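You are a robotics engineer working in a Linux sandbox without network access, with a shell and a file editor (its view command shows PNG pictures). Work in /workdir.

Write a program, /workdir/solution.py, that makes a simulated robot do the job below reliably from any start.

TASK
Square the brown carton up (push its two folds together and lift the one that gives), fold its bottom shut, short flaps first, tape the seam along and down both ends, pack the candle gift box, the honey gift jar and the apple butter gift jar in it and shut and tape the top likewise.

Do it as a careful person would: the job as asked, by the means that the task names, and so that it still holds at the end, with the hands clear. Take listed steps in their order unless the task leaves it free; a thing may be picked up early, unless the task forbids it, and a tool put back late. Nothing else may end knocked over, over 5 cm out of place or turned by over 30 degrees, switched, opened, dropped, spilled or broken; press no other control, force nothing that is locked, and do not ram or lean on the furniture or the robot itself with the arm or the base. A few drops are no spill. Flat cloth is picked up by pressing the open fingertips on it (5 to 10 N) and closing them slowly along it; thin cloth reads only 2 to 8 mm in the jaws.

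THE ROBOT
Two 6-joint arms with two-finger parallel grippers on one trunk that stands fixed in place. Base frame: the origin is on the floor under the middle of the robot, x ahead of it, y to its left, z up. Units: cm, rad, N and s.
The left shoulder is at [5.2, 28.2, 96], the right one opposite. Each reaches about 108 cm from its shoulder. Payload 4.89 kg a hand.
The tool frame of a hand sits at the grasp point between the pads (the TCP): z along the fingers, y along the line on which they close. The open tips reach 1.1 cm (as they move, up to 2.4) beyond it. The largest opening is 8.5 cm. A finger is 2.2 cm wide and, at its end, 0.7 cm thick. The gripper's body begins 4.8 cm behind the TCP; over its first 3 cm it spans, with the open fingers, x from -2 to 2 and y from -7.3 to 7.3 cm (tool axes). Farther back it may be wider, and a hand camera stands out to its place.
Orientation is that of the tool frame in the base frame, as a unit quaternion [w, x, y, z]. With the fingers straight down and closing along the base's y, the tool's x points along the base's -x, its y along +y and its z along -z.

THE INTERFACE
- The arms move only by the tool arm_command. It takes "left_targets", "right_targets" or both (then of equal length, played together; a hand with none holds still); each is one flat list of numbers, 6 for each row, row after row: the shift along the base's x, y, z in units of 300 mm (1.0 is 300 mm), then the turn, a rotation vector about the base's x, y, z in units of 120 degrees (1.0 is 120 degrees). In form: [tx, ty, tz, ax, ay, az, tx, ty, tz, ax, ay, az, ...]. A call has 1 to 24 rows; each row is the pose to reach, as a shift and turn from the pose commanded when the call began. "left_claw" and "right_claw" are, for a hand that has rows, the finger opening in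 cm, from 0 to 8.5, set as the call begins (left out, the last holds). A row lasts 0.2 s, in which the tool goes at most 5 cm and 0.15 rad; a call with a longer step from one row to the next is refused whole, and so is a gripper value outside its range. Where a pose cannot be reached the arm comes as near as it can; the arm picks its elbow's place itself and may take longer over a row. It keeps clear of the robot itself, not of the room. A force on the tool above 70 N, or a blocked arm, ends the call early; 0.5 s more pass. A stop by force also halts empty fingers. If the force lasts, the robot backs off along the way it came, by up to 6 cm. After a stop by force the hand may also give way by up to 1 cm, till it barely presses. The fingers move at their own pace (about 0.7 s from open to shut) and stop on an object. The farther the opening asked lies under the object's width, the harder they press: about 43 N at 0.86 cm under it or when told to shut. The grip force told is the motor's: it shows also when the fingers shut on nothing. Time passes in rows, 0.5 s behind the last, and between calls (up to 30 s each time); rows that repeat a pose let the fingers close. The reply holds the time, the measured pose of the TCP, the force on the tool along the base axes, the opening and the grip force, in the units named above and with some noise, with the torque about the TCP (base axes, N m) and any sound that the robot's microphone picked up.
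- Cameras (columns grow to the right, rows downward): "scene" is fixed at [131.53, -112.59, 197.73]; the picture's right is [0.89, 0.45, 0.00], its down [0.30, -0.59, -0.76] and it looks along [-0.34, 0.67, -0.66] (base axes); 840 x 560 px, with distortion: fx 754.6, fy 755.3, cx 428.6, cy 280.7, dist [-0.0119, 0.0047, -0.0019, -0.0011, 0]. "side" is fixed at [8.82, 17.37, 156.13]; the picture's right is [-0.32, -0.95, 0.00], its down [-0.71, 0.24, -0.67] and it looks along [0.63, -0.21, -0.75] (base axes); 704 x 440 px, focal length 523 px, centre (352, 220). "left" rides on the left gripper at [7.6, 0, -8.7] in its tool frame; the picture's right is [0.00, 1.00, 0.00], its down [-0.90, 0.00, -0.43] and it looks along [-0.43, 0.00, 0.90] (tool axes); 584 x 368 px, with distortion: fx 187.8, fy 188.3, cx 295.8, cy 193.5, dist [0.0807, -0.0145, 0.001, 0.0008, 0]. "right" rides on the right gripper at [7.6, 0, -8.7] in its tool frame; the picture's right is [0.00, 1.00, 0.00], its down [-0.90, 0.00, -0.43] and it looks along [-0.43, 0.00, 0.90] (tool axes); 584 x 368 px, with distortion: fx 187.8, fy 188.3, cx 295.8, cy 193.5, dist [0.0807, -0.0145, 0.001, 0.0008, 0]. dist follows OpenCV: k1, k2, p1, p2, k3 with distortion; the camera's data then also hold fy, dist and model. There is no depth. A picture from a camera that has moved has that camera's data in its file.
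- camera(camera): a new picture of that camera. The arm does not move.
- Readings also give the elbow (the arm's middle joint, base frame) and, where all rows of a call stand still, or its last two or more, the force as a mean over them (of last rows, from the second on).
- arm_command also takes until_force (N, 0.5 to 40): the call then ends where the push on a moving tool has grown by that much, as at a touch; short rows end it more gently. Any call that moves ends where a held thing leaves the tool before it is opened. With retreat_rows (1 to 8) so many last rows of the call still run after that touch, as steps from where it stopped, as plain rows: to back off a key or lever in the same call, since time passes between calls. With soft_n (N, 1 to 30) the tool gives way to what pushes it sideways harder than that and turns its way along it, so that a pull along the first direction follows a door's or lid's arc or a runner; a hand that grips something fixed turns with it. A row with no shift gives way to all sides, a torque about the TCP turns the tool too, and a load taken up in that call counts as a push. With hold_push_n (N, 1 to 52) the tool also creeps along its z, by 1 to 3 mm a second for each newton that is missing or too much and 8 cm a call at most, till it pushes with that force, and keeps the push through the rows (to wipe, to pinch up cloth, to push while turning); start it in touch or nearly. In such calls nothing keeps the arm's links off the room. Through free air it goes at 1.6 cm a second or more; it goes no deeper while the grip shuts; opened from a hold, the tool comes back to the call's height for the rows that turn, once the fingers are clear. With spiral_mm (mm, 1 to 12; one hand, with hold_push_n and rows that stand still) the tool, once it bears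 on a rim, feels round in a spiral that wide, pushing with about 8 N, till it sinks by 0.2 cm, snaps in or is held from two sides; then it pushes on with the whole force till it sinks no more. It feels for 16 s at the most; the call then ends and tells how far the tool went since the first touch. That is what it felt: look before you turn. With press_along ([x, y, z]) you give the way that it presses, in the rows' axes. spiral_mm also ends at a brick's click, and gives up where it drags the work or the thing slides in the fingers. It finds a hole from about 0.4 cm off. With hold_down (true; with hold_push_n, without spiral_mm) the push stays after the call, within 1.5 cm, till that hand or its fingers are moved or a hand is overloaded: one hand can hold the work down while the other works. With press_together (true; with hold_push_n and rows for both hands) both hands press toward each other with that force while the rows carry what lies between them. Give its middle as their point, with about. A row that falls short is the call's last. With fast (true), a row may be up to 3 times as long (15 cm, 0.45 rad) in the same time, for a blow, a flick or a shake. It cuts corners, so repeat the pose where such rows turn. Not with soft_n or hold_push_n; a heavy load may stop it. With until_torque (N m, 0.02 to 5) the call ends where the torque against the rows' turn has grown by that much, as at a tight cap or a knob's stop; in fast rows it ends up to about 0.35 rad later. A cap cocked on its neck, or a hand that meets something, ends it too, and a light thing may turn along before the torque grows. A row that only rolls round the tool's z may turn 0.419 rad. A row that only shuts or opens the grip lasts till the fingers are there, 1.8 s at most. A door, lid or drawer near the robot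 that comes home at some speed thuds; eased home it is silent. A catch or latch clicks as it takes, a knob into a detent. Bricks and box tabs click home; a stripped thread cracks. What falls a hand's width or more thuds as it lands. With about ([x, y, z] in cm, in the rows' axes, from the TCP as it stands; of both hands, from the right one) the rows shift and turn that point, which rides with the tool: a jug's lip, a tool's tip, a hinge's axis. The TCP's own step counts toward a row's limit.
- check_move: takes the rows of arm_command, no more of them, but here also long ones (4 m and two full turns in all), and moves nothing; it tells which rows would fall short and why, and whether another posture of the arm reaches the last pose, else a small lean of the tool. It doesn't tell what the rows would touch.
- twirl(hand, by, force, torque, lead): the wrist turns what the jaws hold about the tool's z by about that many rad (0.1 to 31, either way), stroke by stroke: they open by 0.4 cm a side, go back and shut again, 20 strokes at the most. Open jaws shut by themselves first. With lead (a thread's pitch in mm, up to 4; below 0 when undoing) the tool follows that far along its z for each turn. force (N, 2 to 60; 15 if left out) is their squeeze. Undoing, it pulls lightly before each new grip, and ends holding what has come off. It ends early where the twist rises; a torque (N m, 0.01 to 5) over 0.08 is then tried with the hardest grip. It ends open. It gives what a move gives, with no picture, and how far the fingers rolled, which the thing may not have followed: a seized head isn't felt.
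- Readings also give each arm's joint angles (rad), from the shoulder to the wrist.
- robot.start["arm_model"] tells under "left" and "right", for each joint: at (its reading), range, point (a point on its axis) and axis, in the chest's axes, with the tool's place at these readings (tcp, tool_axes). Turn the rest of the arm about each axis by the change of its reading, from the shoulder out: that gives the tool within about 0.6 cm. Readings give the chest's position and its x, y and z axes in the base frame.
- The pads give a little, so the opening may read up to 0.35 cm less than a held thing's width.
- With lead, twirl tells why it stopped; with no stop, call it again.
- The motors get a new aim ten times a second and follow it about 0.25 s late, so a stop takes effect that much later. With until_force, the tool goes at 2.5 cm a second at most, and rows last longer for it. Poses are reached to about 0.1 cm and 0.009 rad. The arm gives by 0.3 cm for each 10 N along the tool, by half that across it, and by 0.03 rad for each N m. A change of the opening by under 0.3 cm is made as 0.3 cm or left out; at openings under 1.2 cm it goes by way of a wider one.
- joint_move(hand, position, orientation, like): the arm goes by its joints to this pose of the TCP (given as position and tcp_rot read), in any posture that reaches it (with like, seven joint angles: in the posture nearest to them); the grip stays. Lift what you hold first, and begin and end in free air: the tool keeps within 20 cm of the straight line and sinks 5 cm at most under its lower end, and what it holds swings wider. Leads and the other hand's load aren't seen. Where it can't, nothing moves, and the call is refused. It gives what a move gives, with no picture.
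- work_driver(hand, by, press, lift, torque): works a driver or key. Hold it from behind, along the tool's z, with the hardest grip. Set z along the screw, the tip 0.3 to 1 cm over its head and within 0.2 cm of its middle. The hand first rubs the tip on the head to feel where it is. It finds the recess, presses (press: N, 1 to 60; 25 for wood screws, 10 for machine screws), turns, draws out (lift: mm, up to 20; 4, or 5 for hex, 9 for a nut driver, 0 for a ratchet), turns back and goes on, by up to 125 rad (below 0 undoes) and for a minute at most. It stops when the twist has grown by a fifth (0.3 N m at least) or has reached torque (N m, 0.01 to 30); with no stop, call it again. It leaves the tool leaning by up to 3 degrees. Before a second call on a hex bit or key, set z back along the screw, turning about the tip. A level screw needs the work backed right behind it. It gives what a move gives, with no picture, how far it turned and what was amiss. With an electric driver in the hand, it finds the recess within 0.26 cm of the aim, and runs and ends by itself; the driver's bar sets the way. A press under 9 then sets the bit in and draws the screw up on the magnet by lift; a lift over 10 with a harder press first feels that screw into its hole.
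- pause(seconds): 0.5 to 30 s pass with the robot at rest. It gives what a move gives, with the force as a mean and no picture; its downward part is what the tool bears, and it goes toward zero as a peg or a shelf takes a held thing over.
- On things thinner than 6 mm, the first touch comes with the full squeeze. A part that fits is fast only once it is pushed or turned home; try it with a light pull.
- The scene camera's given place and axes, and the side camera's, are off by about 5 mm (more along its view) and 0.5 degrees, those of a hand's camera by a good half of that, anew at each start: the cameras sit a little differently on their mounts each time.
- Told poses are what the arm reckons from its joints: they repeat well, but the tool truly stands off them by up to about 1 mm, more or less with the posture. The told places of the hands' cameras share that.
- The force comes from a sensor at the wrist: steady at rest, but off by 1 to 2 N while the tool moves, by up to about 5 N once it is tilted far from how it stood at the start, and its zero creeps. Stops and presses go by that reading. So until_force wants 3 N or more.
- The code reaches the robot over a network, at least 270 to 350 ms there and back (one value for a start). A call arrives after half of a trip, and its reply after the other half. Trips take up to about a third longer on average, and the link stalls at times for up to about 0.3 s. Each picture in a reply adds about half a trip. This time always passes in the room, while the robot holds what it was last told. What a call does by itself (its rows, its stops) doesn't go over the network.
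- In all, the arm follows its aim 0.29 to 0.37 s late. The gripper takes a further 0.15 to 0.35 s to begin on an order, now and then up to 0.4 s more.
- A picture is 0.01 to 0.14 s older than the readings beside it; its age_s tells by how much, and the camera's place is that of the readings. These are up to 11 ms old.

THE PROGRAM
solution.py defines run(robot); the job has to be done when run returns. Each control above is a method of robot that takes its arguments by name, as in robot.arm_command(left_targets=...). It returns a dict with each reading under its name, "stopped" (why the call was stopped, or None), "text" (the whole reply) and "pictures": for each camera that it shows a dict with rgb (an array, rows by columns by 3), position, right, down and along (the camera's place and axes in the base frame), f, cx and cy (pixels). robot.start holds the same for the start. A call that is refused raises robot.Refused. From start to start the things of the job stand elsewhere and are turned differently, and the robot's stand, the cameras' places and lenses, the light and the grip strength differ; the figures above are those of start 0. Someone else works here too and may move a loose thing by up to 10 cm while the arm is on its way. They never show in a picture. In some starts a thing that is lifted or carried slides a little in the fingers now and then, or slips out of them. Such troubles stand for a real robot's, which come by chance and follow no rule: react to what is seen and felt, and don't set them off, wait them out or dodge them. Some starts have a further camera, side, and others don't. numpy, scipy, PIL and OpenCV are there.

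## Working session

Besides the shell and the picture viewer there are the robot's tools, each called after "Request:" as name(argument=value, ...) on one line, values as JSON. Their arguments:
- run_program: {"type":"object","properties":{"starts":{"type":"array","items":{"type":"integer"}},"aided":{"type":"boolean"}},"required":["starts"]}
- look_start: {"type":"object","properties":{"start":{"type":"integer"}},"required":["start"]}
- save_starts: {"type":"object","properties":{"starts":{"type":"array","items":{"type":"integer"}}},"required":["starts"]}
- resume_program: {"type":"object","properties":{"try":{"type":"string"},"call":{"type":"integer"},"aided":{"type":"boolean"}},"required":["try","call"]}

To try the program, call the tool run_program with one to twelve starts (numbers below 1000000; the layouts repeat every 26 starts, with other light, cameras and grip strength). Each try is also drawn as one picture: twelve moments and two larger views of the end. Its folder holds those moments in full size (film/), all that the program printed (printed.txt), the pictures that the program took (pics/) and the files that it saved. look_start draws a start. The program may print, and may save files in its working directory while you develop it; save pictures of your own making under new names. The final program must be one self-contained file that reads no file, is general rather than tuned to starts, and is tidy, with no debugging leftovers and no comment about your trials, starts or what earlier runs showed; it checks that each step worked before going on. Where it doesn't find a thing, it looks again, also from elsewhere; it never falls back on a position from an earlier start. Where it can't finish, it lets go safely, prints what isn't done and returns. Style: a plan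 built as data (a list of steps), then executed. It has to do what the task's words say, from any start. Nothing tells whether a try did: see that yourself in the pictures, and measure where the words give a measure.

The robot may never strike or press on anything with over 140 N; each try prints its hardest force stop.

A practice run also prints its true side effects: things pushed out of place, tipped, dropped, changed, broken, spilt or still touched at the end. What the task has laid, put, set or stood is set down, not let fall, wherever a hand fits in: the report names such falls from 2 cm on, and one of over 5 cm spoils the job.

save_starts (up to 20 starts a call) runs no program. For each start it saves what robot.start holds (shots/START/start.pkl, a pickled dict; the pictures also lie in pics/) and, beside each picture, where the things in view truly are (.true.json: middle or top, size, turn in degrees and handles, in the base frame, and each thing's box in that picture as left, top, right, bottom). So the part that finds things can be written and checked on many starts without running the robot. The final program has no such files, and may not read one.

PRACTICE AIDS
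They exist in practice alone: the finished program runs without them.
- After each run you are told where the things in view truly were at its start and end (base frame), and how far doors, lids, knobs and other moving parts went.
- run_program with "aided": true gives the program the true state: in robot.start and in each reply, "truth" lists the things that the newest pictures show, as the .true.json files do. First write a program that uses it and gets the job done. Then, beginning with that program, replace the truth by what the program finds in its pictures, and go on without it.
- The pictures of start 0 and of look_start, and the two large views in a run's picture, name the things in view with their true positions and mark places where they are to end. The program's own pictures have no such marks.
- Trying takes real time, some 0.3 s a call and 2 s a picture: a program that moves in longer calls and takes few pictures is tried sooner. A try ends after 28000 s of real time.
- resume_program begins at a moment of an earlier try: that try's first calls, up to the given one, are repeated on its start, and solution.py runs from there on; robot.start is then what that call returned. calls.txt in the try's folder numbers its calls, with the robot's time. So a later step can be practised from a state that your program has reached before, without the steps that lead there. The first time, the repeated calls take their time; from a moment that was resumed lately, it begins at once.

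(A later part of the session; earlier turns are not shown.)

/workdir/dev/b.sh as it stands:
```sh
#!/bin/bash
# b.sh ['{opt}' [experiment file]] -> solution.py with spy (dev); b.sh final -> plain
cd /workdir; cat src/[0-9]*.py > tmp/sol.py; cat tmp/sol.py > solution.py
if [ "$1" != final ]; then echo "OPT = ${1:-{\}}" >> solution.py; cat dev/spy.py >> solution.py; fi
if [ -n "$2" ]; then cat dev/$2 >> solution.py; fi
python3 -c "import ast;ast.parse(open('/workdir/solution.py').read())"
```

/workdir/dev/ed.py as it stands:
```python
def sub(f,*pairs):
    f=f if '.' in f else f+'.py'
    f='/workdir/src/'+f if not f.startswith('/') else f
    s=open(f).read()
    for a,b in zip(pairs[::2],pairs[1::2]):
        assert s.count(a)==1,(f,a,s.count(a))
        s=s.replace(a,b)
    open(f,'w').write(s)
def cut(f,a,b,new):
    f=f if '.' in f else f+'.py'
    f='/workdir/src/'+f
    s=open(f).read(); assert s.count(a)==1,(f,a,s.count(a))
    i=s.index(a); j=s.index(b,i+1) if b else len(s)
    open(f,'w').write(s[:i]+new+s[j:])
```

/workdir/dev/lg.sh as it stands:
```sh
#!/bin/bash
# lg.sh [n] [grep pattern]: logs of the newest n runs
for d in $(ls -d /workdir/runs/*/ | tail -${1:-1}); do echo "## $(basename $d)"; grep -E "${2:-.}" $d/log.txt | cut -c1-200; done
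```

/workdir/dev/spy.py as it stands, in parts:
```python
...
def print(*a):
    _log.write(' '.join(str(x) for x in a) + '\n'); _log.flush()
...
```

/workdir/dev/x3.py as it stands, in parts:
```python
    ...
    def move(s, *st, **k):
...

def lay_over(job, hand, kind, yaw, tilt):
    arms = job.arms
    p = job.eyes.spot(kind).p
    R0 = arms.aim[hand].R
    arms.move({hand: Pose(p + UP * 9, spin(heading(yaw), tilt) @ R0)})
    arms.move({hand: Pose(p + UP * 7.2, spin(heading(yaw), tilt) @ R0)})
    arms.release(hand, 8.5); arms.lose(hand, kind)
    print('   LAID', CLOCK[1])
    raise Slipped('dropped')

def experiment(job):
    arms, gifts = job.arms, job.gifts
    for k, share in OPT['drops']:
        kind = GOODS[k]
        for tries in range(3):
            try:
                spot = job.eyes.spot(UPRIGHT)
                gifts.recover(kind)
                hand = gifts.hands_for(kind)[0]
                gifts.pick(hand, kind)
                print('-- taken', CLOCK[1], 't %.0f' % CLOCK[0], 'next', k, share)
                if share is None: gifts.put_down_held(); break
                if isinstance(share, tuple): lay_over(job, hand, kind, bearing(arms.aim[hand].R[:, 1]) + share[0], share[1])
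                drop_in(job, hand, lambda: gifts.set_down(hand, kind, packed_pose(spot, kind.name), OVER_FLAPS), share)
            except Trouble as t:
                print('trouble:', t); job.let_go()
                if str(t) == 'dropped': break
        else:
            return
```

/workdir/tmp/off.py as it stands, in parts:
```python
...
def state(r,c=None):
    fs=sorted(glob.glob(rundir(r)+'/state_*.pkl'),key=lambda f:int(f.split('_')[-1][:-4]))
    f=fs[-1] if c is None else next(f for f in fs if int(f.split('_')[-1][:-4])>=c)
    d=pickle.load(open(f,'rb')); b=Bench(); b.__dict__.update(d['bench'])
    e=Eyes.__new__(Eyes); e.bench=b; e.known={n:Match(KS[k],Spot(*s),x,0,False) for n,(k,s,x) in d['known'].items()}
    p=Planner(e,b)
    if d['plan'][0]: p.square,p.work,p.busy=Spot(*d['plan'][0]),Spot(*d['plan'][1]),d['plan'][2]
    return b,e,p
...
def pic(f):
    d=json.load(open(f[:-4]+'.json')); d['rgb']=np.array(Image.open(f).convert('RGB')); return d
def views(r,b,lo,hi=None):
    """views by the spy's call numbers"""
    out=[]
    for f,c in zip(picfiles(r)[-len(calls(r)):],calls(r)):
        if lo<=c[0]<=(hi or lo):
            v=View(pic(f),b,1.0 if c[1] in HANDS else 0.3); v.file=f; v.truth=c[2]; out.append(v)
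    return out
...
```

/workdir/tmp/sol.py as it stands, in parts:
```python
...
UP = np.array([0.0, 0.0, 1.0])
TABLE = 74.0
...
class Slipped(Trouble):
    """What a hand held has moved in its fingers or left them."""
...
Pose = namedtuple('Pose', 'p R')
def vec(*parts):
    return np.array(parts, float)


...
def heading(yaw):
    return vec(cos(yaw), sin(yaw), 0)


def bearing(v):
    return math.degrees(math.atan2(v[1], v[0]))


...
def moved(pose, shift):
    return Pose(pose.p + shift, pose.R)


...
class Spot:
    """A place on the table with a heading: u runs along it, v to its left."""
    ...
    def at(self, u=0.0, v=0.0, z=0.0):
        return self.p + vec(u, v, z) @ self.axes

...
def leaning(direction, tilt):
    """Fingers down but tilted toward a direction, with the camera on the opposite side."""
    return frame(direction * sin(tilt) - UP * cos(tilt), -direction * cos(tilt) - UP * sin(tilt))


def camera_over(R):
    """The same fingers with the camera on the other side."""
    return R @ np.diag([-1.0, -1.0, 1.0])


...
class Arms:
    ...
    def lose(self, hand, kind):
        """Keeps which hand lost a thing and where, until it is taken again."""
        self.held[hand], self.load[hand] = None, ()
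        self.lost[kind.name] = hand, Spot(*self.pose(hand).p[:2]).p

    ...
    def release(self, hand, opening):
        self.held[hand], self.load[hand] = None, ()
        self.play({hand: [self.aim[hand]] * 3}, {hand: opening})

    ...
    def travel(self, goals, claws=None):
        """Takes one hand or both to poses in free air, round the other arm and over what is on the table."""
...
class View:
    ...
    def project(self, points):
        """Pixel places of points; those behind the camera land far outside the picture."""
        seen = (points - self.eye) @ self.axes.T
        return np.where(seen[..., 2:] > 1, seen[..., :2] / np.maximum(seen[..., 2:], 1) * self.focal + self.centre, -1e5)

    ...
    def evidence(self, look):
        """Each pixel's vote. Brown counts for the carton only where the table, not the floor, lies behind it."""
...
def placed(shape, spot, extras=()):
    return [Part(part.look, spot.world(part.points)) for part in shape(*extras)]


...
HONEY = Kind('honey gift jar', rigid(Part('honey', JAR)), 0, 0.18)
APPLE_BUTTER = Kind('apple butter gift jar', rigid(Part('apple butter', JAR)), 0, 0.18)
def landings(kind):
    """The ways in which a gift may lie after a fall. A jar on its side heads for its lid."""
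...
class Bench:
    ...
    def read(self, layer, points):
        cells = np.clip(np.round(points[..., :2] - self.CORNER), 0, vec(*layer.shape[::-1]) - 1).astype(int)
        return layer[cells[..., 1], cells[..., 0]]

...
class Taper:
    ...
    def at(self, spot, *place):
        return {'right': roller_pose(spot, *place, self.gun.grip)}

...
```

Request:
resume_program(try="063_start46", call=248, aided=true)

```text
start 46: the program ran to its end; ended at 732 s after 48 calls; force stops 0; side effects: none; picture: runs/068_start46/film.png
truly, at the start (base frame, cm): brown carton middle [76.7, -18.7, 74.2], turned -45.0 degrees; candle gift box middle [64.8, 11.7, 75.6], turned 151.0 degrees; brown carton inside top [73.2, -22.2, 81.8], turned -45.0 degrees; honey gift jar middle [75.9, 4.7, 77.0], turned 125.0 degrees; apple butter gift jar middle [63.5, -0.8, 77.0], turned 89.0 degrees; brown carton left bottom flap middle [67.9, -22.6, 74.8], turned to 0.0 degrees (shut 90.0, open 0.0); brown carton front bottom flap middle [70.1, -25.4, 74.2], turned to 0.0 degrees (shut 90.0, open 0.0); brown carton back bottom flap middle [80.7, -36.0, 75.1], turned to 0.0 degrees (shut 90.0, open 0.0); brown carton left wall middle [74.2, -16.3, 74.8], turned to 2.0 degrees (shut 90.0, open 0.0); brown carton right bottom flap middle [83.4, -38.2, 74.4], turned to -0.0 degrees (shut 90.0, open 0.0); brown carton back wall middle [87.3, -29.3, 75.1], turned to 178.0 degrees (shut 90.0, open 0.0)
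truly, at the end (base frame, cm): brown carton middle [69.8, -5.0, 79.7], turned -45.0 degrees; candle gift box middle [58.2, 22.0, 75.6], turned 180.0 degrees; brown carton inside top [64.4, -10.4, 74.8], turned -45.0 degrees; honey gift jar middle [82.4, 9.9, 77.0], turned -174.0 degrees; apple butter gift jar middle [74.1, 20.0, 77.0], turned 107.0 degrees; brown carton front top flap middle [71.7, -3.2, 88.1], turned to -43.6 degrees (shut 90.0, open 0.0); brown carton front bottom flap middle [67.1, -7.7, 74.2], turned to 90.2 degrees (shut 90.0, open 0.0); brown carton left top flap middle [56.6, -2.6, 88.7], turned to 0.4 degrees (shut 90.0, open 0.0); leaflet middle [110.9, 4.9, 87.3], turned -45.0 degrees; brown carton left wall middle [56.6, -2.6, 79.7], turned to 88.6 degrees (shut 90.0, open 0.0); brown carton right top flap middle [72.3, -18.5, 88.7], turned to -0.0 degrees (shut 90.0, open 0.0); brown carton left bottom flap middle [59.4, -5.3, 74.6], turned to 89.9 degrees (shut 90.0, open 0.0); brown carton back top flap middle [57.3, -17.9, 88.1], turned to -43.4 degrees (shut 90.0, open 0.0); brown carton right wall middle [72.3, -18.5, 79.7], turned to 88.6 degrees (shut 90.0, open 0.0); brown carton right bottom flap middle [69.6, -15.9, 74.6], turned to 90.4 degrees (shut 90.0, open 0.0); brown carton back bottom flap middle [61.8, -13.4, 74.2], turned to 90.2 degrees (shut 90.0, open 0.0)
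truly, parts that move: brown carton left bottom flap turns from 90 (shut) to 0 (open) degrees: 0 at the start, 0 to 145.3 on the way, 89.9 at the end; brown carton front bottom flap turns from 90 (shut) to 0 (open) degrees: 0 at the start, 0 to 90.3 on the way, 90.2 at the end; brown carton back bottom flap turns from 90 (shut) to 0 (open) degrees: 0 at the start, 0 to 90.3 on the way, 90.2 at the end; brown carton left wall turns from 90 (shut) to 0 (open) degrees: 2 at the start, 2 to 134.2 on the way, 88.6 at the end; brown carton right bottom flap turns from 90 (shut) to 0 (open) degrees: -0 at the start, -0.1 to 154 on the way, 90.4 at the end; brown carton back wall turns from 90 (shut) to 0 (open) degrees: 178 at the start, 45.8 to 178 on the way, 91.4 at the end; brown carton right wall turns from 90 (shut) to 0 (open) degrees: 2 at the start, 2 to 134.2 on the way, 88.6 at the end; brown carton right top flap turns from 90 (shut) to 0 (open) degrees: -0 at the start, -0 to -0 on the way, -0 at the end
```

```bash
cd /workdir; dev/lg.sh 1 | grep -v "seek.*True" | cut -c1-120 | head -90
```

```text
## 068_start46
   see 251 honey  81.8 9.8 0  s22.95 err 0.5 0.1 0 tilt 0
-- taken 258 t 658 next 1 (0, 50)
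   !! 259 experiment.lay_over ['left hand out of reach, approached as far as the arm can: row 8 (row 8: joint 3 at its e
   !! 260 experiment.lay_over ['left hand out of reach, approached as far as the arm can: row 1 (row 1: joint 3 at its e
trouble: a pose was out of reach
   see 267 honey  81.9 9.8 0  s22.78 err 0.4 0.2 0 tilt 0
-- taken 274 t 688 next 1 (0, 50)
   !! 275 experiment.lay_over ['left hand out of reach, approached as far as the arm can: row 8 (row 8: joint 3 at its e
   !! 276 experiment.lay_over ['left hand out of reach, approached as far as the arm can: row 1 (row 1: joint 3 at its e
trouble: a pose was out of reach
   see 283 honey  81.9 9.8 0  s22.73 err 0.4 0.1 0 tilt 0
-- taken 290 t 718 next 1 (0, 50)
   !! 291 experiment.lay_over ['left hand out of reach, approached as far as the arm can: row 8 (row 8: joint 3 at its e
   !! 292 experiment.lay_over ['left hand out of reach, approached as far as the arm can: row 1 (row 1: joint 3 at its e
trouble: a pose was out of reach
Not done: pack the candle gift box; pack the honey gift jar; pack the apple butter gift jar; fold the short top flaps; f
```

```bash
cd /workdir/dev; python3 - <<'E'
from ed import *
s=open('x3.py').read()
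a=s.index('def lay_over'); b=s.index('def experiment')
s=s[:a]+'''def lay_over(job, hand, kind, x, y, yaw):
    arms = job.arms
    pose = Pose(vec(x, y, TABLE + 5.8), camera_over(leaning(heading(yaw), 52)))
    arms.travel({hand: moved(pose, UP * 3)}); arms.move({hand: pose})
    arms.release(hand, 8.5); arms.lose(hand, kind)
    print('   LAID', CLOCK[1])
    raise Slipped('dropped')

'''+s[b:]
s=s.replace("bearing(arms.aim[hand].R[:, 1]) + share[0], share[1])","*share)")
open('x3.py','w').write(s)
E
cd ..; dev/b.sh "{'resume':('063_start46',248),'drops':[(1,(48,14,-30)),(1,(50,12,60)),(1,None),(2,(48,14,-90)),(2,(82,6,-40)),(2,None),(0,0.3),(0,0.45),(0,None)]}" x3.py
```

```text
(no output)
```

Request:
resume_program(try="063_start46", call=248, aided=true)

```text
start 46: the program ran to its end; ended at 1248 s after 277 calls; force stops 0; side effects: gift candles was dropped, not set down; candle gift box was let fall 20 cm into its place; picture: runs/069_start46/film.png
truly, at the start (base frame, cm): brown carton middle [76.7, -18.7, 74.2], turned -45.0 degrees; candle gift box middle [64.8, 11.7, 75.6], turned 151.0 degrees; brown carton inside top [73.2, -22.2, 81.8], turned -45.0 degrees; honey gift jar middle [75.9, 4.7, 77.0], turned 125.0 degrees; apple butter gift jar middle [63.5, -0.8, 77.0], turned 89.0 degrees; brown carton left bottom flap middle [67.9, -22.6, 74.8], turned to 0.0 degrees (shut 90.0, open 0.0); brown carton front bottom flap middle [70.1, -25.4, 74.2], turned to 0.0 degrees (shut 90.0, open 0.0); brown carton back bottom flap middle [80.7, -36.0, 75.1], turned to 0.0 degrees (shut 90.0, open 0.0); brown carton left wall middle [74.2, -16.3, 74.8], turned to 2.0 degrees (shut 90.0, open 0.0); brown carton right bottom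 flap middle [83.4, -38.2, 74.4], turned to -0.0 degrees (shut 90.0, open 0.0); brown carton back wall middle [87.3, -29.3, 75.1], turned to 178.0 degrees (shut 90.0, open 0.0)
truly, at the end (base frame, cm): brown carton middle [69.8, -5.0, 79.7], turned -45.0 degrees; candle gift box middle [58.1, 22.0, 75.6], turned 180.0 degrees; honey gift jar middle [38.2, 11.9, 77.0], turned 159.0 degrees; apple butter gift jar middle [82.3, 9.9, 77.0], turned 93.0 degrees; brown carton left top flap middle [56.6, -2.6, 88.7], turned to 0.4 degrees (shut 90.0, open 0.0); brown carton left wall middle [56.6, -2.6, 79.7], turned to 88.6 degrees (shut 90.0, open 0.0); brown carton front top flap middle [71.7, -3.2, 88.1], turned to -43.6 degrees (shut 90.0, open 0.0); brown carton left bottom flap middle [59.4, -5.3, 74.6], turned to 89.9 degrees (shut 90.0, open 0.0); brown carton back top flap middle [57.3, -17.9, 88.1], turned to -43.4 degrees (shut 90.0, open 0.0); brown carton front bottom flap middle [67.1, -7.7, 74.2], turned to 90.2 degrees (shut 90.0, open 0.0); brown carton right top flap middle [72.3, -18.5, 88.7], turned to -0.0 degrees (shut 90.0, open 0.0); brown carton back bottom flap middle [61.8, -13.4, 74.2], turned to 90.2 degrees (shut 90.0, open 0.0); brown carton back wall middle [59.1, -16.1, 79.7], turned to 91.4 degrees (shut 90.0, open 0.0); brown carton right wall middle [72.3, -18.5, 79.7], turned to 88.6 degrees (shut 90.0, open 0.0); brown carton right bottom flap middle [69.6, -15.9, 74.6], turned to 90.4 degrees (shut 90.0, open 0.0)
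truly, parts that move: brown carton left bottom flap turns from 90 (shut) to 0 (open) degrees: 0 at the start, 0 to 89.9 on the way, 89.9 at the end; brown carton front bottom flap turns from 90 (shut) to 0 (open) degrees: 0 at the start, 0 to 90.2 on the way, 90.2 at the end; brown carton back bottom flap turns from 90 (shut) to 0 (open) degrees: 0 at the start, 0 to 90.2 on the way, 90.2 at the end; brown carton left wall turns from 90 (shut) to 0 (open) degrees: 2 at the start, 2 to 88.6 on the way, 88.6 at the end; brown carton right bottom flap turns from 90 (shut) to 0 (open) degrees: -0 at the start, -0 to 90.4 on the way, 90.4 at the end; brown carton back wall turns from 90 (shut) to 0 (open) degrees: 178 at the start, 91.4 to 178 on the way, 91.4 at the end; brown carton front top flap turns from 90 (shut) to 0 (open) degrees: -43.6 at the start, -43.6 to -43.6 on the way, -43.6 at the end; brown carton back top flap turns from 90 (shut) to 0 (open) degrees: -43.4 at the start, -43.4 to -43.4 on the way, -43.4 at the end
```

```bash
cd /workdir; dev/lg.sh 1 | grep -v "seek.*True" | cut -c1-120 | head -90
```

```text
## 069_start46
   see 251 honey  81.7 9.8 0  s23.32 err 0.5 0.1 0 tilt 0
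-- taken 258 t 658 next 1 (48, 14, -30)
   LAID 265
trouble: dropped
   see 271 honey -lying 47.2 14.1 151  s26.18 err 0.0 -0.4 89 tilt 90
   see 277 honey -lying 47.2 14.1 150  s46.51 err 0.0 -0.3 90 tilt 90
   see 292 honey  37.6 11.9 0  s39.15 err 0.4 0.1 0 tilt 0
   see 298 honey  37.6 11.9 0  s74.47 err 0.4 0.1 0 tilt 0
   see 301 honey  37.6 11.9 0  s23.02 err 0.4 0.1 0 tilt 0
-- taken 308 t 781 next 1 (50, 12, 60)
   LAID 312
trouble: dropped
   see 317 honey -lying 50.8 10.5 62  s26.92 err 0.2 -0.1 -90 tilt 90
   see 323 honey -lying 50.7 10.5 63  s54.03 err 0.2 -0.2 90 tilt 90
   see 338 honey  38.1 11.7 0  s44.08 err 0.3 0.3 0 tilt 180
   see 344 honey  38.1 11.8 0  s72.66 err 0.3 0.2 0 tilt 180
   see 347 honey  38.1 11.8 0  s23.41 err 0.3 0.2 0 tilt 180
-- taken 354 t 888 next 1 None
   see 361 apple  73.9 19.8 0  s28.42 err 0.2 0.2 0 tilt 0
-- taken 368 t 913 next 2 (48, 14, -90)
   LAID 372
trouble: dropped
   see 378 apple -lying 46.9 14.5 -87  s51.89 err 0.1 0.4 -89 tilt 90
   see 384 apple -lying 47.0 14.4 -88  s80.11 err -0.1 0.3 -88 tilt 90
   see 398 apple  60.8 35.5 0  s40.79 err 0.2 0.4 0 tilt 180
   see 404 apple  60.8 35.6 0  s69.22 err 0.2 0.3 0 tilt 180
   see 407 apple  60.6 35.6 0  s22.01 err 0.4 0.3 0 tilt 180
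-- taken 414 t 1020 next 2 (82, 6, -40)
   LAID 419
trouble: dropped
   see 424 apple -lying 80.7 6.7 -41  s28.51 err -0.1 0.5 -89 tilt 90
   see 430 apple -lying 80.6 6.9 140  s45.58 err -0.1 -0.4 90 tilt 90
   see 445 apple  81.6 9.8 0  s40.30 err 0.4 0.2 0 tilt 180
   see 451 apple  81.6 9.8 0  s69.20 err 0.4 0.2 0 tilt 180
   see 454 apple  81.5 9.9 0  s21.78 err 0.5 0.1 0 tilt 180
-- taken 461 t 1136 next 2 None
   see 468 candle 57.9 21.8 -0  s31.01 err 0.3 0.3 0 tilt 0
-- taken 475 t 1162 next 0 0.3
   !! 477 set_down.travel ['heard: thud']
   DROP 477 [-25.  20.  29.]
trouble: dropped
   see 482 candle 59.1 21.5 1  s87.07 err 0.3 0.2 0 tilt 0
   see 488 candle 59.1 21.5 1  s107.79 err 0.3 0.2 0 tilt 0
   see 491 candle 59.1 21.5 1  s41.77 err 0.3 0.2 0 tilt 0
-- taken 498 t 1199 next 0 0.45
   !! 500 set_down.travel ['heard: thud']
   DROP 500 [-17.  18.  31.]
trouble: dropped
   see 505 candle 62.0 17.4 6  s100.57 err 0.2 0.2 0 tilt 0
   see 511 candle 62.0 17.4 7  s156.86 err 0.3 0.2 0 tilt 0
   see 514 candle 62.0 17.3 7  s57.04 err 0.2 0.3 0 tilt 0
-- taken 521 t 1239 next 0 None
Not done: pack the candle gift box; pack the honey gift jar; pack the apple butter gift jar; fold the short top flaps; f
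```

```bash
cd /workdir/tmp; cat > t34.py <<'E'
from off import *
b,e,p=state('063_start46',248)
C=[('069',(273,277),HONEY,(47.2,14.1,150)),('069',(319,323),HONEY,(50.7,10.5,-117)),('069',(380,384),APPLE_BUTTER,(47,14.4,92)),('069',(426,430),APPLE_BUTTER,(80.6,6.9,-40)),('067',(270,274),HONEY,(72.9,16.8,9))]
if __name__=='__main__':
  rows=[]
  for r,(lo,hi),k,s in C:
    row=[]
    for v in views(r,b,lo,hi):
        d=pic(v.file); lens=np.array([[v.focal[0],0,v.centre[0]],[0,v.focal[1],v.centre[1]],[0,0,1]])
        im=cv2.undistort(d['rgb'],lens,vec(*d['dist']))[...,::-1]
        c=v.project(Spot(*s).at(z=2.65)).astype(int); c=np.clip(c,50,[530,318])
        crop=cv2.resize(im[c[1]-50:c[1]+50,c[0]-50:c[0]+50],(200,200),interpolation=cv2.INTER_CUBIC)
        ev=v.evidence(k.shape()[0].look)[c[1]-50:c[1]+50,c[0]-50:c[0]+50]
        ev=cv2.cvtColor(cv2.resize(np.clip(ev*127+128,0,255).astype(np.uint8),(200,200)),8)
        for part in placed(landings(k)[1].shape,Spot(*s)):
            h=cv2.convexHull(((v.project(part.points)-c+50)*2).astype(np.int32)); cv2.polylines(ev,[h],True,(0,0,255))
        row+=[crop,ev]
    rows.append(np.hstack(row))
  cv2.imwrite('a.png',np.vstack(rows))
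E
python3 t34.py
```

```text
(no output)
```

View /workdir/tmp/a.png

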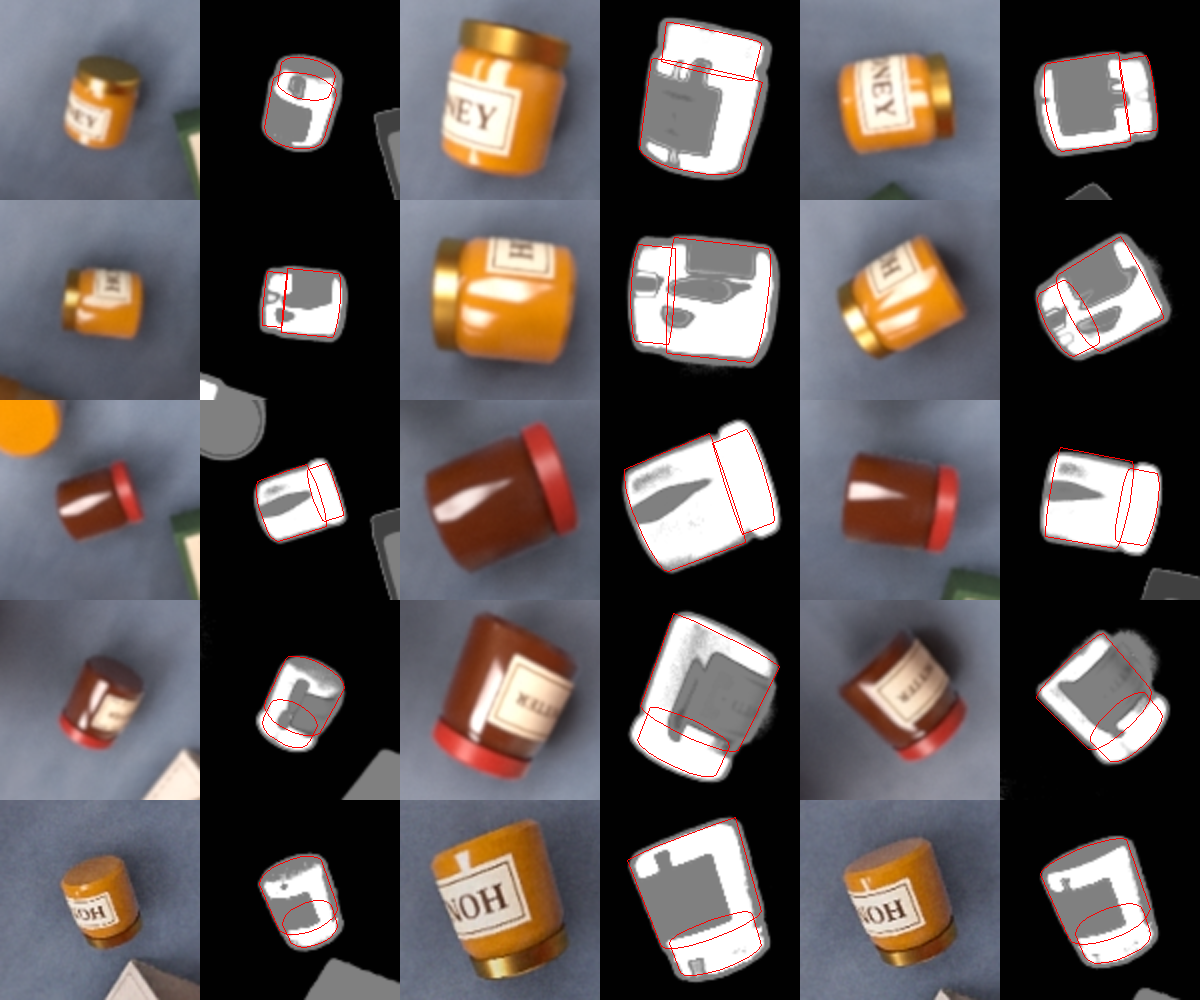

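```bash
cd /workdir; ls src dev tmp runs | head -150; wc src/*
```

```text
dev:
b.sh
col.py
crop.py
d1.py
dbg.py
e1.py
e10.py
e11.py
e12.py
e13.py
e14.py
e15.py
e16.py
e17.py
e18.py
e19.py
e2.py
e20.py
e21.py
e22.py
e23.py
e24.py
e3.py
e4.py
e5.py
e6.py
e7.py
e8.py
e9.py
ed.py
f.sh
fl.py
geo.py
gun.py
gunlist.py
kin.py
lg.sh
lib.sh
mk.sh
ortho_all.py
p.sh
rig.py
s.sh
sheet.py
spy.py
st.py
t.py
tab.py
x1.py
x2.py
x3.py
x4.py

runs:
003_start4
004_start4
005_start0
006_start18
007_start18
008_start18
009_start19
009_start9
010_start18
011_start18
012_start18
013_start18
014_start18
015_start18
016_start18
017_start18
018_start18
019_start18
020_start18
021_start18
022_start18
023_start18
024_start18
025_start18
026_start18
027_start18
028_start18
029_start18
030_start18
031_start18
032_start18
033_start18
034_start18
035_start18
036_start18
037_start18
038_start18
039_start18
040_start18
041_start18
042_start18
043_start18
044_start18
045_start18
046_start18
047_start6
048_start9
049_start0
050_start0
051_start0
052_start0
052_start13
052_start14
052_start9
053_start0
053_start1
053_start13
053_start14
054_start13
054_start2
054_start3
054_start4
054_start5
054_start6
055_start10
055_start11
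055_start12
055_start13
055_start15
055_start7
055_start8
055_start9
056_start16
056_start17
056_start18
056_start19
056_start20
056_start21
056_start22
056_start23
056_start24
056_start25
057_start20
058_start20
059_start16
060_start16
061_start10
061_start11
061_start20
061_start21
061_start24
061_start7
061_start8
062_start26
   154    560   4128 src/1_base.py
   318   2085  16140 src/2_arms.py
   275   1844  15038 src/3_sight.py
    94    527   4996 src/4_bench.py
   146    871   7620 src/5_eyes.py
   267   1830  14272 src/6_poses.py
   195   1126  10676 src/7_carton.py
   166   1057   9217 src/8a_gifts.py
   353   2132  17882 src/8b_gun.py
    64    276   3117 src/9_plan.py
  2032  12308 103086 total
```

```bash
cd /workdir; cat src/1_base* src/2_arms*
```

```text
"""Makes up a flat carton, tapes its bottom, packs three gifts in it and tapes its top.

Lengths are in cm and forces in N. Angles are in degrees, but for joint angles and the size of rows (rad).
"""
import copy
import itertools
import math
import re
from collections import namedtuple
from functools import partial

import cv2
import numpy as np
from scipy.optimize import minimize
from scipy.spatial.transform import Rotation

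HANDS = ('left', 'right')
UP = np.array([0.0, 0.0, 1.0])
TABLE = 74.0

# The carton: half its inside length and width, the height of its walls, the length of its flaps, its board.
HALF_LENGTH, HALF_WIDTH, WALL, FLAP, BOARD = 11.0, 7.5, 11.1, 7.5, 0.35
HALF_TUBE = WALL / 2 + FLAP
HALF_FLAT = HALF_LENGTH + HALF_WIDTH + 0.1
END = HALF_LENGTH + BOARD
SIDE = HALF_WIDTH + BOARD


class Trouble(Exception):
    """Something did not work; the step may be tried again."""


class Jammed(Trouble):
    """Flaps have caught on something."""


class Slipped(Trouble):
    """What a hand held has moved in its fingers or left them."""


# ---------------------------------------------------------------- geometry

Pose = namedtuple('Pose', 'p R')


def vec(*parts):
    return np.array(parts, float)


def norm(v):
    return float(np.linalg.norm(v))


def unit(v):
    return v / norm(v)


def cos(angle):
    return math.cos(math.radians(angle))


def sin(angle):
    return math.sin(math.radians(angle))


def wrap(angle, period=360.0):
    return (angle + period / 2) % period - period / 2


def heading(yaw):
    return vec(cos(yaw), sin(yaw), 0)


def bearing(v):
    return math.degrees(math.atan2(v[1], v[0]))


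def cross(a, b):
    return vec(a[1] * b[2] - a[2] * b[1], a[2] * b[0] - a[0] * b[2], a[0] * b[1] - a[1] * b[0])


def spin(axis, angle):
    return Rotation.from_rotvec(axis * math.radians(angle)).as_matrix()


def twist(before, after):
    """The rotation vector that takes one orientation to the other."""
    return Rotation.from_matrix(after @ before.T).as_rotvec()


def frame(z, x):
    """The orientation with this z axis and its x axis as near to x as can be."""
    z = unit(z)
    x = unit(x - z * (x @ z))
    return np.column_stack([x, cross(z, x), z])


def moved(pose, shift):
    return Pose(pose.p + shift, pose.R)


def lifted(poses, height):
    return {hand: moved(pose, UP * height) for hand, pose in poses.items()}


def ramp(value, low, high):
    return np.clip((value - low) / (high - low), 0, 1)


def climb(score, state, scales, limits, stride, finest):
    """Changes one number of the state at a time, in ever finer strides, for as long as the score grows."""
    best = score(state)
    while stride >= finest:
        before = best
        for index, sign in itertools.product(range(len(state)), (1, -1)):
            while True:
                trial = state.copy()
                trial[index] += sign * stride * scales[index]
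                value = score(trial) if limits[index][0] <= trial[index] <= limits[index][1] else -math.inf
                if value <= best + 1e-5:
                    break
                state, best = trial, value
        if best < before + 1e-3:
            stride /= 2
    return state


class Spot:
    """A place on the table with a heading: u runs along it, v to its left."""

    def __init__(self, x, y, yaw=0.0):
        self.p, self.yaw = vec(x, y, TABLE), yaw
        self.u, self.v = heading(yaw), heading(yaw + 90)
        self.axes = np.array([self.u, self.v, UP])

    def at(self, u=0.0, v=0.0, z=0.0):
        return self.p + vec(u, v, z) @ self.axes

    def world(self, points):
        return self.p + np.asarray(points) @ self.axes

    def local(self, points):
        return (points - self.p) @ self.axes.T

    def step(self, u=0.0, v=0.0, yaw=0.0):
        return Spot(*self.at(u, v)[:2], self.yaw + yaw)

    def toward(self, other, share):
        return Spot(*(self.p + (other.p - self.p) * share)[:2], self.yaw + wrap(other.yaw - self.yaw) * share)

    def near(self, other, distance, angle=180.0):
        return norm(other.p - self.p) <= distance and abs(wrap(other.yaw - self.yaw)) <= angle


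# ---------------------------------------------------------------- a model of the arms

SHOULDER = vec(6, -42, 96)
UPPER_ARM, FOREARM, WRIST_ASIDE, WRIST_AHEAD, TOOL = 42.5, 39.2, 13.4, 10.0, 24.2
FINGER_REACH = 109.0
JOINT_RANGE = np.array([[-2.96, 2.96], [-1.65, 1.95], [-1.0, 2.86], [-1.15, 4.76], [0.15, 2.96], [-3.05, 3.05]])
MIRROR = {'right': np.eye(3), 'left': np.diag([1.0, -1.0, 1.0])}
EYE = vec(7.6, 0, -8.7)
ARM_BALLS = 18
HAND_BALLS = np.array([(0, 0, -25.7, 4.5), (0, 0, -20, 4.3), (0, 0, -15, 4.0), (0, 0, -11, 4.0), (7.8, 0, -9.5, 2.6),
                       (-4, 0, -10, 2.6), (0, 4.5, -5.5, 2.6), (0, -4.5, -5.5, 2.6), (0, 3, 0, 2.0), (0, -3, 0, 2.0)])


def tip_reach(opening):
    """How far the fingertips stand beyond the TCP."""
    return float(np.interp(opening, [0, 3, 5, 7, 8.5], [2.4, 2.3, 2.05, 1.6, 1.1]))


def touching(point, normal, R, opening):
    """The pose in which the fingertips just touch a surface at this point."""
    facing = R.T @ normal
    clear = 1.1 * abs(facing[0]) + (opening / 2 + 0.7) * abs(facing[1])
    return Pose(point - R[:, 2] * tip_reach(opening) + normal * clear, R)


def joints(hand, pose):
    """The joint angles for a pose (the left arm as the right one's mirror image) and the room left, in cm."""
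    mirror = MIRROR[hand]
    x, z = mirror @ pose.R[:, 0], mirror @ pose.R[:, 2]
    wrist = mirror @ pose.p - TOOL * z - SHOULDER
    pan = math.atan2(wrist[1], wrist[0]) - math.asin(min(1.0, WRIST_ASIDE / math.hypot(wrist[0], wrist[1])))
    ahead, beside = vec(math.cos(pan), math.sin(pan), 0), vec(-math.sin(pan), math.cos(pan), 0)
    pitch = math.atan2(-(z @ ahead), -z[2])
    link = ahead * math.cos(pitch) - UP * math.sin(pitch)
    out, high = (wrist - WRIST_AHEAD * link) @ ahead, wrist[2] - WRIST_AHEAD * link[2]
    span = math.hypot(out, high)
    elbow = math.acos(max(-1.0, min(1.0, (span ** 2 - UPPER_ARM ** 2 - FOREARM ** 2) / (2 * UPPER_ARM * FOREARM))))
    lift = math.atan2(out, high) - math.atan2(FOREARM * math.sin(elbow), UPPER_ARM + FOREARM * math.cos(elbow))
    q = vec(pan, lift, elbow, (lift + elbow - pitch + 1.33) % math.tau - 1.33,
            math.acos(max(-1.0, min(1.0, z @ beside))), math.atan2(cross(x, link) @ z, -link @ x))
    to_limit = min((q - JOINT_RANGE[:, 0]).min(), (JOINT_RANGE[:, 1] - q).min())
    return q, min(UPPER_ARM + FOREARM - span, 25 * to_limit)


def room(hand, *poses):
    return min(joints(hand, pose)[1] for pose in poses)


def body(hand, q, load=()):
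    """The tool's pose at these joint angles, and balls (x, y, z, radius) that cover the arm, hand and load."""
    ahead, beside = vec(math.cos(q[0]), math.sin(q[0]), 0), vec(-math.sin(q[0]), math.cos(q[0]), 0)
    pitch = q[1] + q[2] - q[3]
    link = ahead * math.cos(pitch) - UP * math.sin(pitch)
    elbow = SHOULDER + UPPER_ARM * (ahead * math.sin(q[1]) + UP * math.cos(q[1]))
    wrist = elbow + FOREARM * (ahead * math.sin(q[1] + q[2]) + UP * math.cos(q[1] + q[2]))
    z = beside * math.cos(q[4]) - math.sin(q[4]) * (ahead * math.sin(pitch) + UP * math.cos(pitch))
    x = -link * math.cos(q[5]) - cross(z, link) * math.sin(q[5])
    mirror = MIRROR[hand]
    pose = Pose(mirror @ (wrist + WRIST_AHEAD * link + WRIST_ASIDE * beside + TOOL * z), frame(mirror @ z, mirror @ x))
    arm = [(*(SHOULDER + (elbow - SHOULDER) * k + 13.8 * beside), 6.2) for k in (0, 0.25, 0.5, 0.75, 1.0)]
    arm += [(*point, 6.2) for point in (SHOULDER, elbow, elbow + 6 * beside)]
    arm += [(*(elbow + (wrist - elbow) * k + 0.7 * beside), 4.5) for k in (0.2, 0.36, 0.52, 0.68, 0.84)]
    arm += [(*(wrist + k * beside), 4.5) for k in (-1.5, 4, 9)]
    arm += [(*(wrist + WRIST_ASIDE * beside + k * link), 4.5) for k in (-1.5, 4)]
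    arm, tool = np.array(arm), np.array([*HAND_BALLS, *load])
    arm[:, :3] = arm[:, :3] @ mirror
    tool[:, :3] = pose.p + tool[:, :3] @ pose.R.T
    return pose, np.vstack([arm, tool])


def arm_gap(one, other):
    """The room between two arms' balls, beyond what the robot keeps free by itself."""
    distance = np.linalg.norm(one[:, None, :3] - other[None, :, :3], axis=2)
    return float((distance - one[:, None, 3] - other[None, :, 3]).min()) - 3.0


def within_reach(hand, pose):
    """The pose, drawn in toward the shoulder as far as is needed to reach it."""
    inward = unit((MIRROR[hand] @ SHOULDER - pose.p) * vec(1, 1, 0))
    for distance in range(0, 40, 2):
        if joints(hand, moved(pose, inward * distance))[0][2] > 0.35:
            break
    return moved(pose, inward * distance)


def outward(hand, point):
    """The level direction in which this arm points when it reaches for the point."""
    offset = MIRROR[hand] @ point - SHOULDER
    return MIRROR[hand] @ heading(bearing(offset) - math.degrees(math.asin(min(1.0, WRIST_ASIDE / norm(offset[:2])))))


def leaning(direction, tilt):
    """Fingers down but tilted toward a direction, with the camera on the opposite side."""
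    return frame(direction * sin(tilt) - UP * cos(tilt), -direction * cos(tilt) - UP * sin(tilt))


def camera_over(R):
    """The same fingers with the camera on the other side."""
    return R @ np.diag([-1.0, -1.0, 1.0])


def aside(hand, turn=0.0):
    """Where a hand waits that has nothing to do: before its shoulder, or turned outward from there."""
    place = SHOULDER + 49 * heading(-turn) + UP * 12
    return Pose(MIRROR[hand] @ place, leaning(MIRROR[hand] @ heading(-turn), 0))


def overlook(hand, point, distance):
    """A pose from which the hand's camera sees the point from above, clear of the fingers."""
    direction = outward(hand, point)
    for tilt in range(0, 51, 5):
        R = leaning(direction, tilt)
        pose = Pose(point - (R[:, 2] - 0.1 * R[:, 0]) * distance - R @ EYE, R)
        if room(hand, pose) > 2:
            break
    return within_reach(hand, pose)


# ---------------------------------------------------------------- moving the arms

def between(start, goal, count):
    turn = twist(start.R, goal.R)
    return [Pose(start.p + (goal.p - start.p) * k / count, Rotation.from_rotvec(turn * k / count).as_matrix() @ start.R)
            for k in range(1, count + 1)]


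def rows_needed(start, goal, step, turn):
    return max(1, math.ceil(norm(goal.p - start.p) / step - 1e-6), math.ceil(norm(twist(start.R, goal.R)) / turn - 1e-6))


class Arms:
    """Both arms, with the poses that they were last told to take."""

    def __init__(self, robot, bench):
        self.robot, self.bench, self.reply = robot, bench, robot.start
        self.aim = {hand: self.pose(hand) for hand in HANDS}
        self.held, self.load = dict.fromkeys(HANDS), dict.fromkeys(HANDS, ())
        self.heard, self.lost = '', {}

    def pose(self, hand):
        w, x, y, z = self.reply[hand + '_tcp_rot']
        return Pose(vec(*self.reply[hand + '_position']), Rotation.from_quat([x, y, z, w]).as_matrix())

    def force(self, hand):
        return vec(*self.reply[hand + '_contact_force'])

    def opening(self, hand):
        return self.reply[hand + '_grip_width']

    def holds(self, hand):
        return self.opening(hand) > 1.2 and self.reply[hand + '_grip_force'] > 3

    def take_reply(self, reply):
        self.reply = reply
        self.heard += ' '.join(re.findall(r'heard:.*', reply['text']))
        for hand in HANDS:
            if self.held[hand] and not self.holds(hand):
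                kind = self.held[hand]
                self.lose(hand, kind)
                raise Slipped(f'the {kind.name} has slipped from the {hand} hand')

    def lose(self, hand, kind):
        """Keeps which hand lost a thing and where, until it is taken again."""
        self.held[hand], self.load[hand] = None, ()
        self.lost[kind.name] = hand, Spot(*self.pose(hand).p[:2]).p

    def wait(self, seconds):
        self.take_reply(self.robot.pause(seconds=seconds))

    def play(self, paths, claws=None, until=None):
        """Plays rows of poses, as many for each hand. Tells whether a touch of `until` newtons ended them."""
        count, done = len(next(iter(paths.values()))), 0
        extras = {hand + '_claw': float(opening) for hand, opening in (claws or {}).items()}
        while done < count:
            call = dict(extras, until_force=until) if until else dict(extras)
            for hand, path in paths.items():
                start = self.aim[hand]
                call[hand + '_targets'] = [float(x) for pose in path[done:done + 24]
                                           for x in (*(pose.p - start.p) / 30, *twist(start.R, pose.R) * 3 / math.tau)]
            try:
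                reply = self.robot.arm_command(**call)
            except self.robot.Refused as refusal:
                raise Trouble(f'a move was refused: {refusal}')
            self.reply, extras = reply, {}
            stopped, short = reply['stopped'], 'out of reach' in reply['text']
            self.aim.update({hand: path[done:done + 24][-1] for hand, path in paths.items()})
            self.aim.update({hand: self.pose(hand) for hand in (HANDS if stopped else paths if short else ())})
            self.take_reply(reply)
            if stopped and until and 'force on the tool changed' in stopped:
                return True
            if stopped and 'left the tool' not in stopped:
                raise Trouble(f'an arm was stopped: {stopped}')
            if stopped:
                done += max(int(re.search(r'row (\d+)', stopped)[1]) - 1, 0)
            else:
                done += 24
                if short and any(norm(self.aim[hand].p - path[:done][-1].p) > 0.7 for hand, path in paths.items()):
                    raise Trouble('a pose was out of reach')
        return False

    def move(self, *stations, step=3.0, turn=0.12, claws=None, until=None):
        """Goes on straight lines through stations, each with a pose for one hand or both; gently with a thing in hand."""
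        last = {hand: self.aim[hand] for hand in stations[0]}
        paths = {hand: [] for hand in last}
        if any(self.held[hand] for hand in last):
            step, turn = min(step, 1.5), min(turn, 0.06)
        for station in stations:
            count = max(rows_needed(last[hand], station[hand], step, turn) for hand in last)
            for hand in last:
                paths[hand] += between(last[hand], station[hand], count)
            last = station
        return self.play(paths, claws, until)

    def shift(self, hand, by, **options):
        return self.move({hand: moved(self.aim[hand], by)}, **options)

    def feel(self, hand, by, force=4.0):
        """Goes slowly until the hand touches something, and tells where that was."""
        if not self.shift(hand, by, step=0.3, until=force):
            raise Trouble(f'the {hand} hand did not meet what it felt for')
        return self.aim[hand].p

    def approach(self, *stations):
        """Goes where nothing should be in the way, and stops if something is."""
        if self.move(*stations, step=0.5, turn=0.04, until=7.0):
            raise Trouble('a hand met something on its way')

    def grip(self, hand, kind, opening, width, load):
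        """Shuts the fingers on a thing of this width; the load is given as balls in the tool's frame."""
        self.play({hand: [self.aim[hand]] * 4}, {hand: opening})
        if not self.holds(hand) or abs(self.opening(hand) - width) > 0.7:
            self.lose(hand, kind)
            self.release(hand, 8.5)
            raise Trouble(f'the {hand} hand did not get hold of the {kind.name}')
        self.held[hand], self.load[hand] = kind, load
        self.lost.pop(kind.name, None)
        self.bench.note(kind.name, None)

    def release(self, hand, opening):
        self.held[hand], self.load[hand] = None, ()
        self.play({hand: [self.aim[hand]] * 3}, {hand: opening})

    def headroom(self, hand, pose):
        return self.bench.headroom(body(hand, joints(hand, pose)[0], self.load[hand])[1])

    def raised(self, hand, pose):
        """The pose, as much higher as is needed to keep the arm off what is on the table."""
        choices = [pose, *(within_reach(hand, moved(pose, UP * height)) for height in range(3, 31, 3))]
        return next((choice for choice in choices if self.headroom(hand, choice) > 0), choices[-1])

    def back_off(self, hand):
        """Lifts a hand clear of whatever it was at."""
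        pose = self.aim[hand]
        if self.held[hand] and self.headroom(hand, pose) > 1.5:
            return
        if pose.p[2] < TABLE + 32:
            self.move({hand: within_reach(hand, moved(pose, UP * min(TABLE + 32 - pose.p[2], 12)))}, step=1.5)

    def swing(self, hand, goal, opening, turn=0.12):
        """Goes by the joints, which turns the wrist whichever way its limits allow."""
        start, end = joints(hand, self.aim[hand])[0], joints(hand, goal)[0]
        self.move(*({hand: body(hand, q)[0]} for q in np.linspace(start, end, 12)[1:-1]), {hand: goal},
                  turn=turn, claws={hand: opening})

    def route(self, goals, level, order):
        """Joint angles, row by row, that lead to the goals by way of the given height."""
        now = {hand: joints(hand, self.aim[hand])[0] for hand in HANDS}
        legs = {}
        for hand, goal in goals.items():
            high = [within_reach(hand, moved(pose, UP * (level - pose.p[2]))) if pose.p[2] < level else pose
                    for pose in (self.aim[hand], goal)]
            legs[hand] = [joints(hand, pose)[0] for pose in (*high, goal)]
        steps = [(0, HANDS)] + [(1, hands) for hands in order] + [(2, HANDS)]
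        rows = []
        for leg, hands in steps:
            target = {hand: legs[hand][leg] if hand in hands and hand in goals else now[hand] for hand in HANDS}
            count = math.ceil(max(np.abs((target[hand] - now[hand]) * (3, 2.5, 1.5, 1, 1, 0.8)).max() for hand in HANDS) / 0.1)
            rows += [{hand: now[hand] + (target[hand] - now[hand]) * k / count for hand in HANDS} for k in range(1, count + 1)]
            now = target
        return rows

    def clearance(self, row, hands):
        """The room between the arms, and between those of these hands and what is on the table."""
        balls = {hand: body(hand, row[hand], self.load[hand])[1] for hand in HANDS}
        return vec(arm_gap(*balls.values()), min(self.bench.headroom(balls[hand]) for hand in hands))

    def free_route(self, goals):
        """The lowest route that leaves enough room, or failing that the roomiest; None if even that is too tight."""
        first, last = (self.clearance({hand: joints(hand, poses.get(hand, self.aim[hand]))[0] for hand in HANDS}, goals)
                       for poses in ({}, goals))
        if last[0] < -1.5:
            return None
        wanted = np.minimum(np.minimum(first, last) - 0.3, 3.0)
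        orders = [[HANDS], [['left'], ['right']], [['right'], ['left']]] if len(goals) == 2 else [[HANDS]]
        best = -math.inf, None
        for level, order in itertools.product((0, 14, 22, 30, 38, 46), orders):
            rows = self.route(goals, TABLE + level, order)
            clear = np.min([last, *(self.clearance(row, goals) for row in rows[::2])], axis=0)
            if (clear >= wanted).all():
                return rows
            best = max(best, ((clear - np.minimum(wanted, 0)).min(), rows), key=lambda choice: choice[0])
        return best[1] if best[0] > -1 else None

    def travel(self, goals, claws=None):
        """Takes one hand or both to poses in free air, round the other arm and over what is on the table."""
        if min(room(hand, goal) for hand, goal in goals.items()) < 0:
            raise Trouble('a pose is out of reach')
        for goals in (goals, *({hand: goals.get(hand, aside(hand, turn)) for hand in HANDS} for turn in (0, 40))):
            rows = self.free_route(goals)
            if rows is not None:
                break
        else:
            raise Trouble('there is no free way for the arms')
        self.move(*({hand: body(hand, row[hand])[0] for hand in goals} for row in rows[:-1]), goals, goals,
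                  step=4.5, turn=0.14, claws=claws)
        self.aim.update({hand: self.pose(hand) for hand in goals})
```

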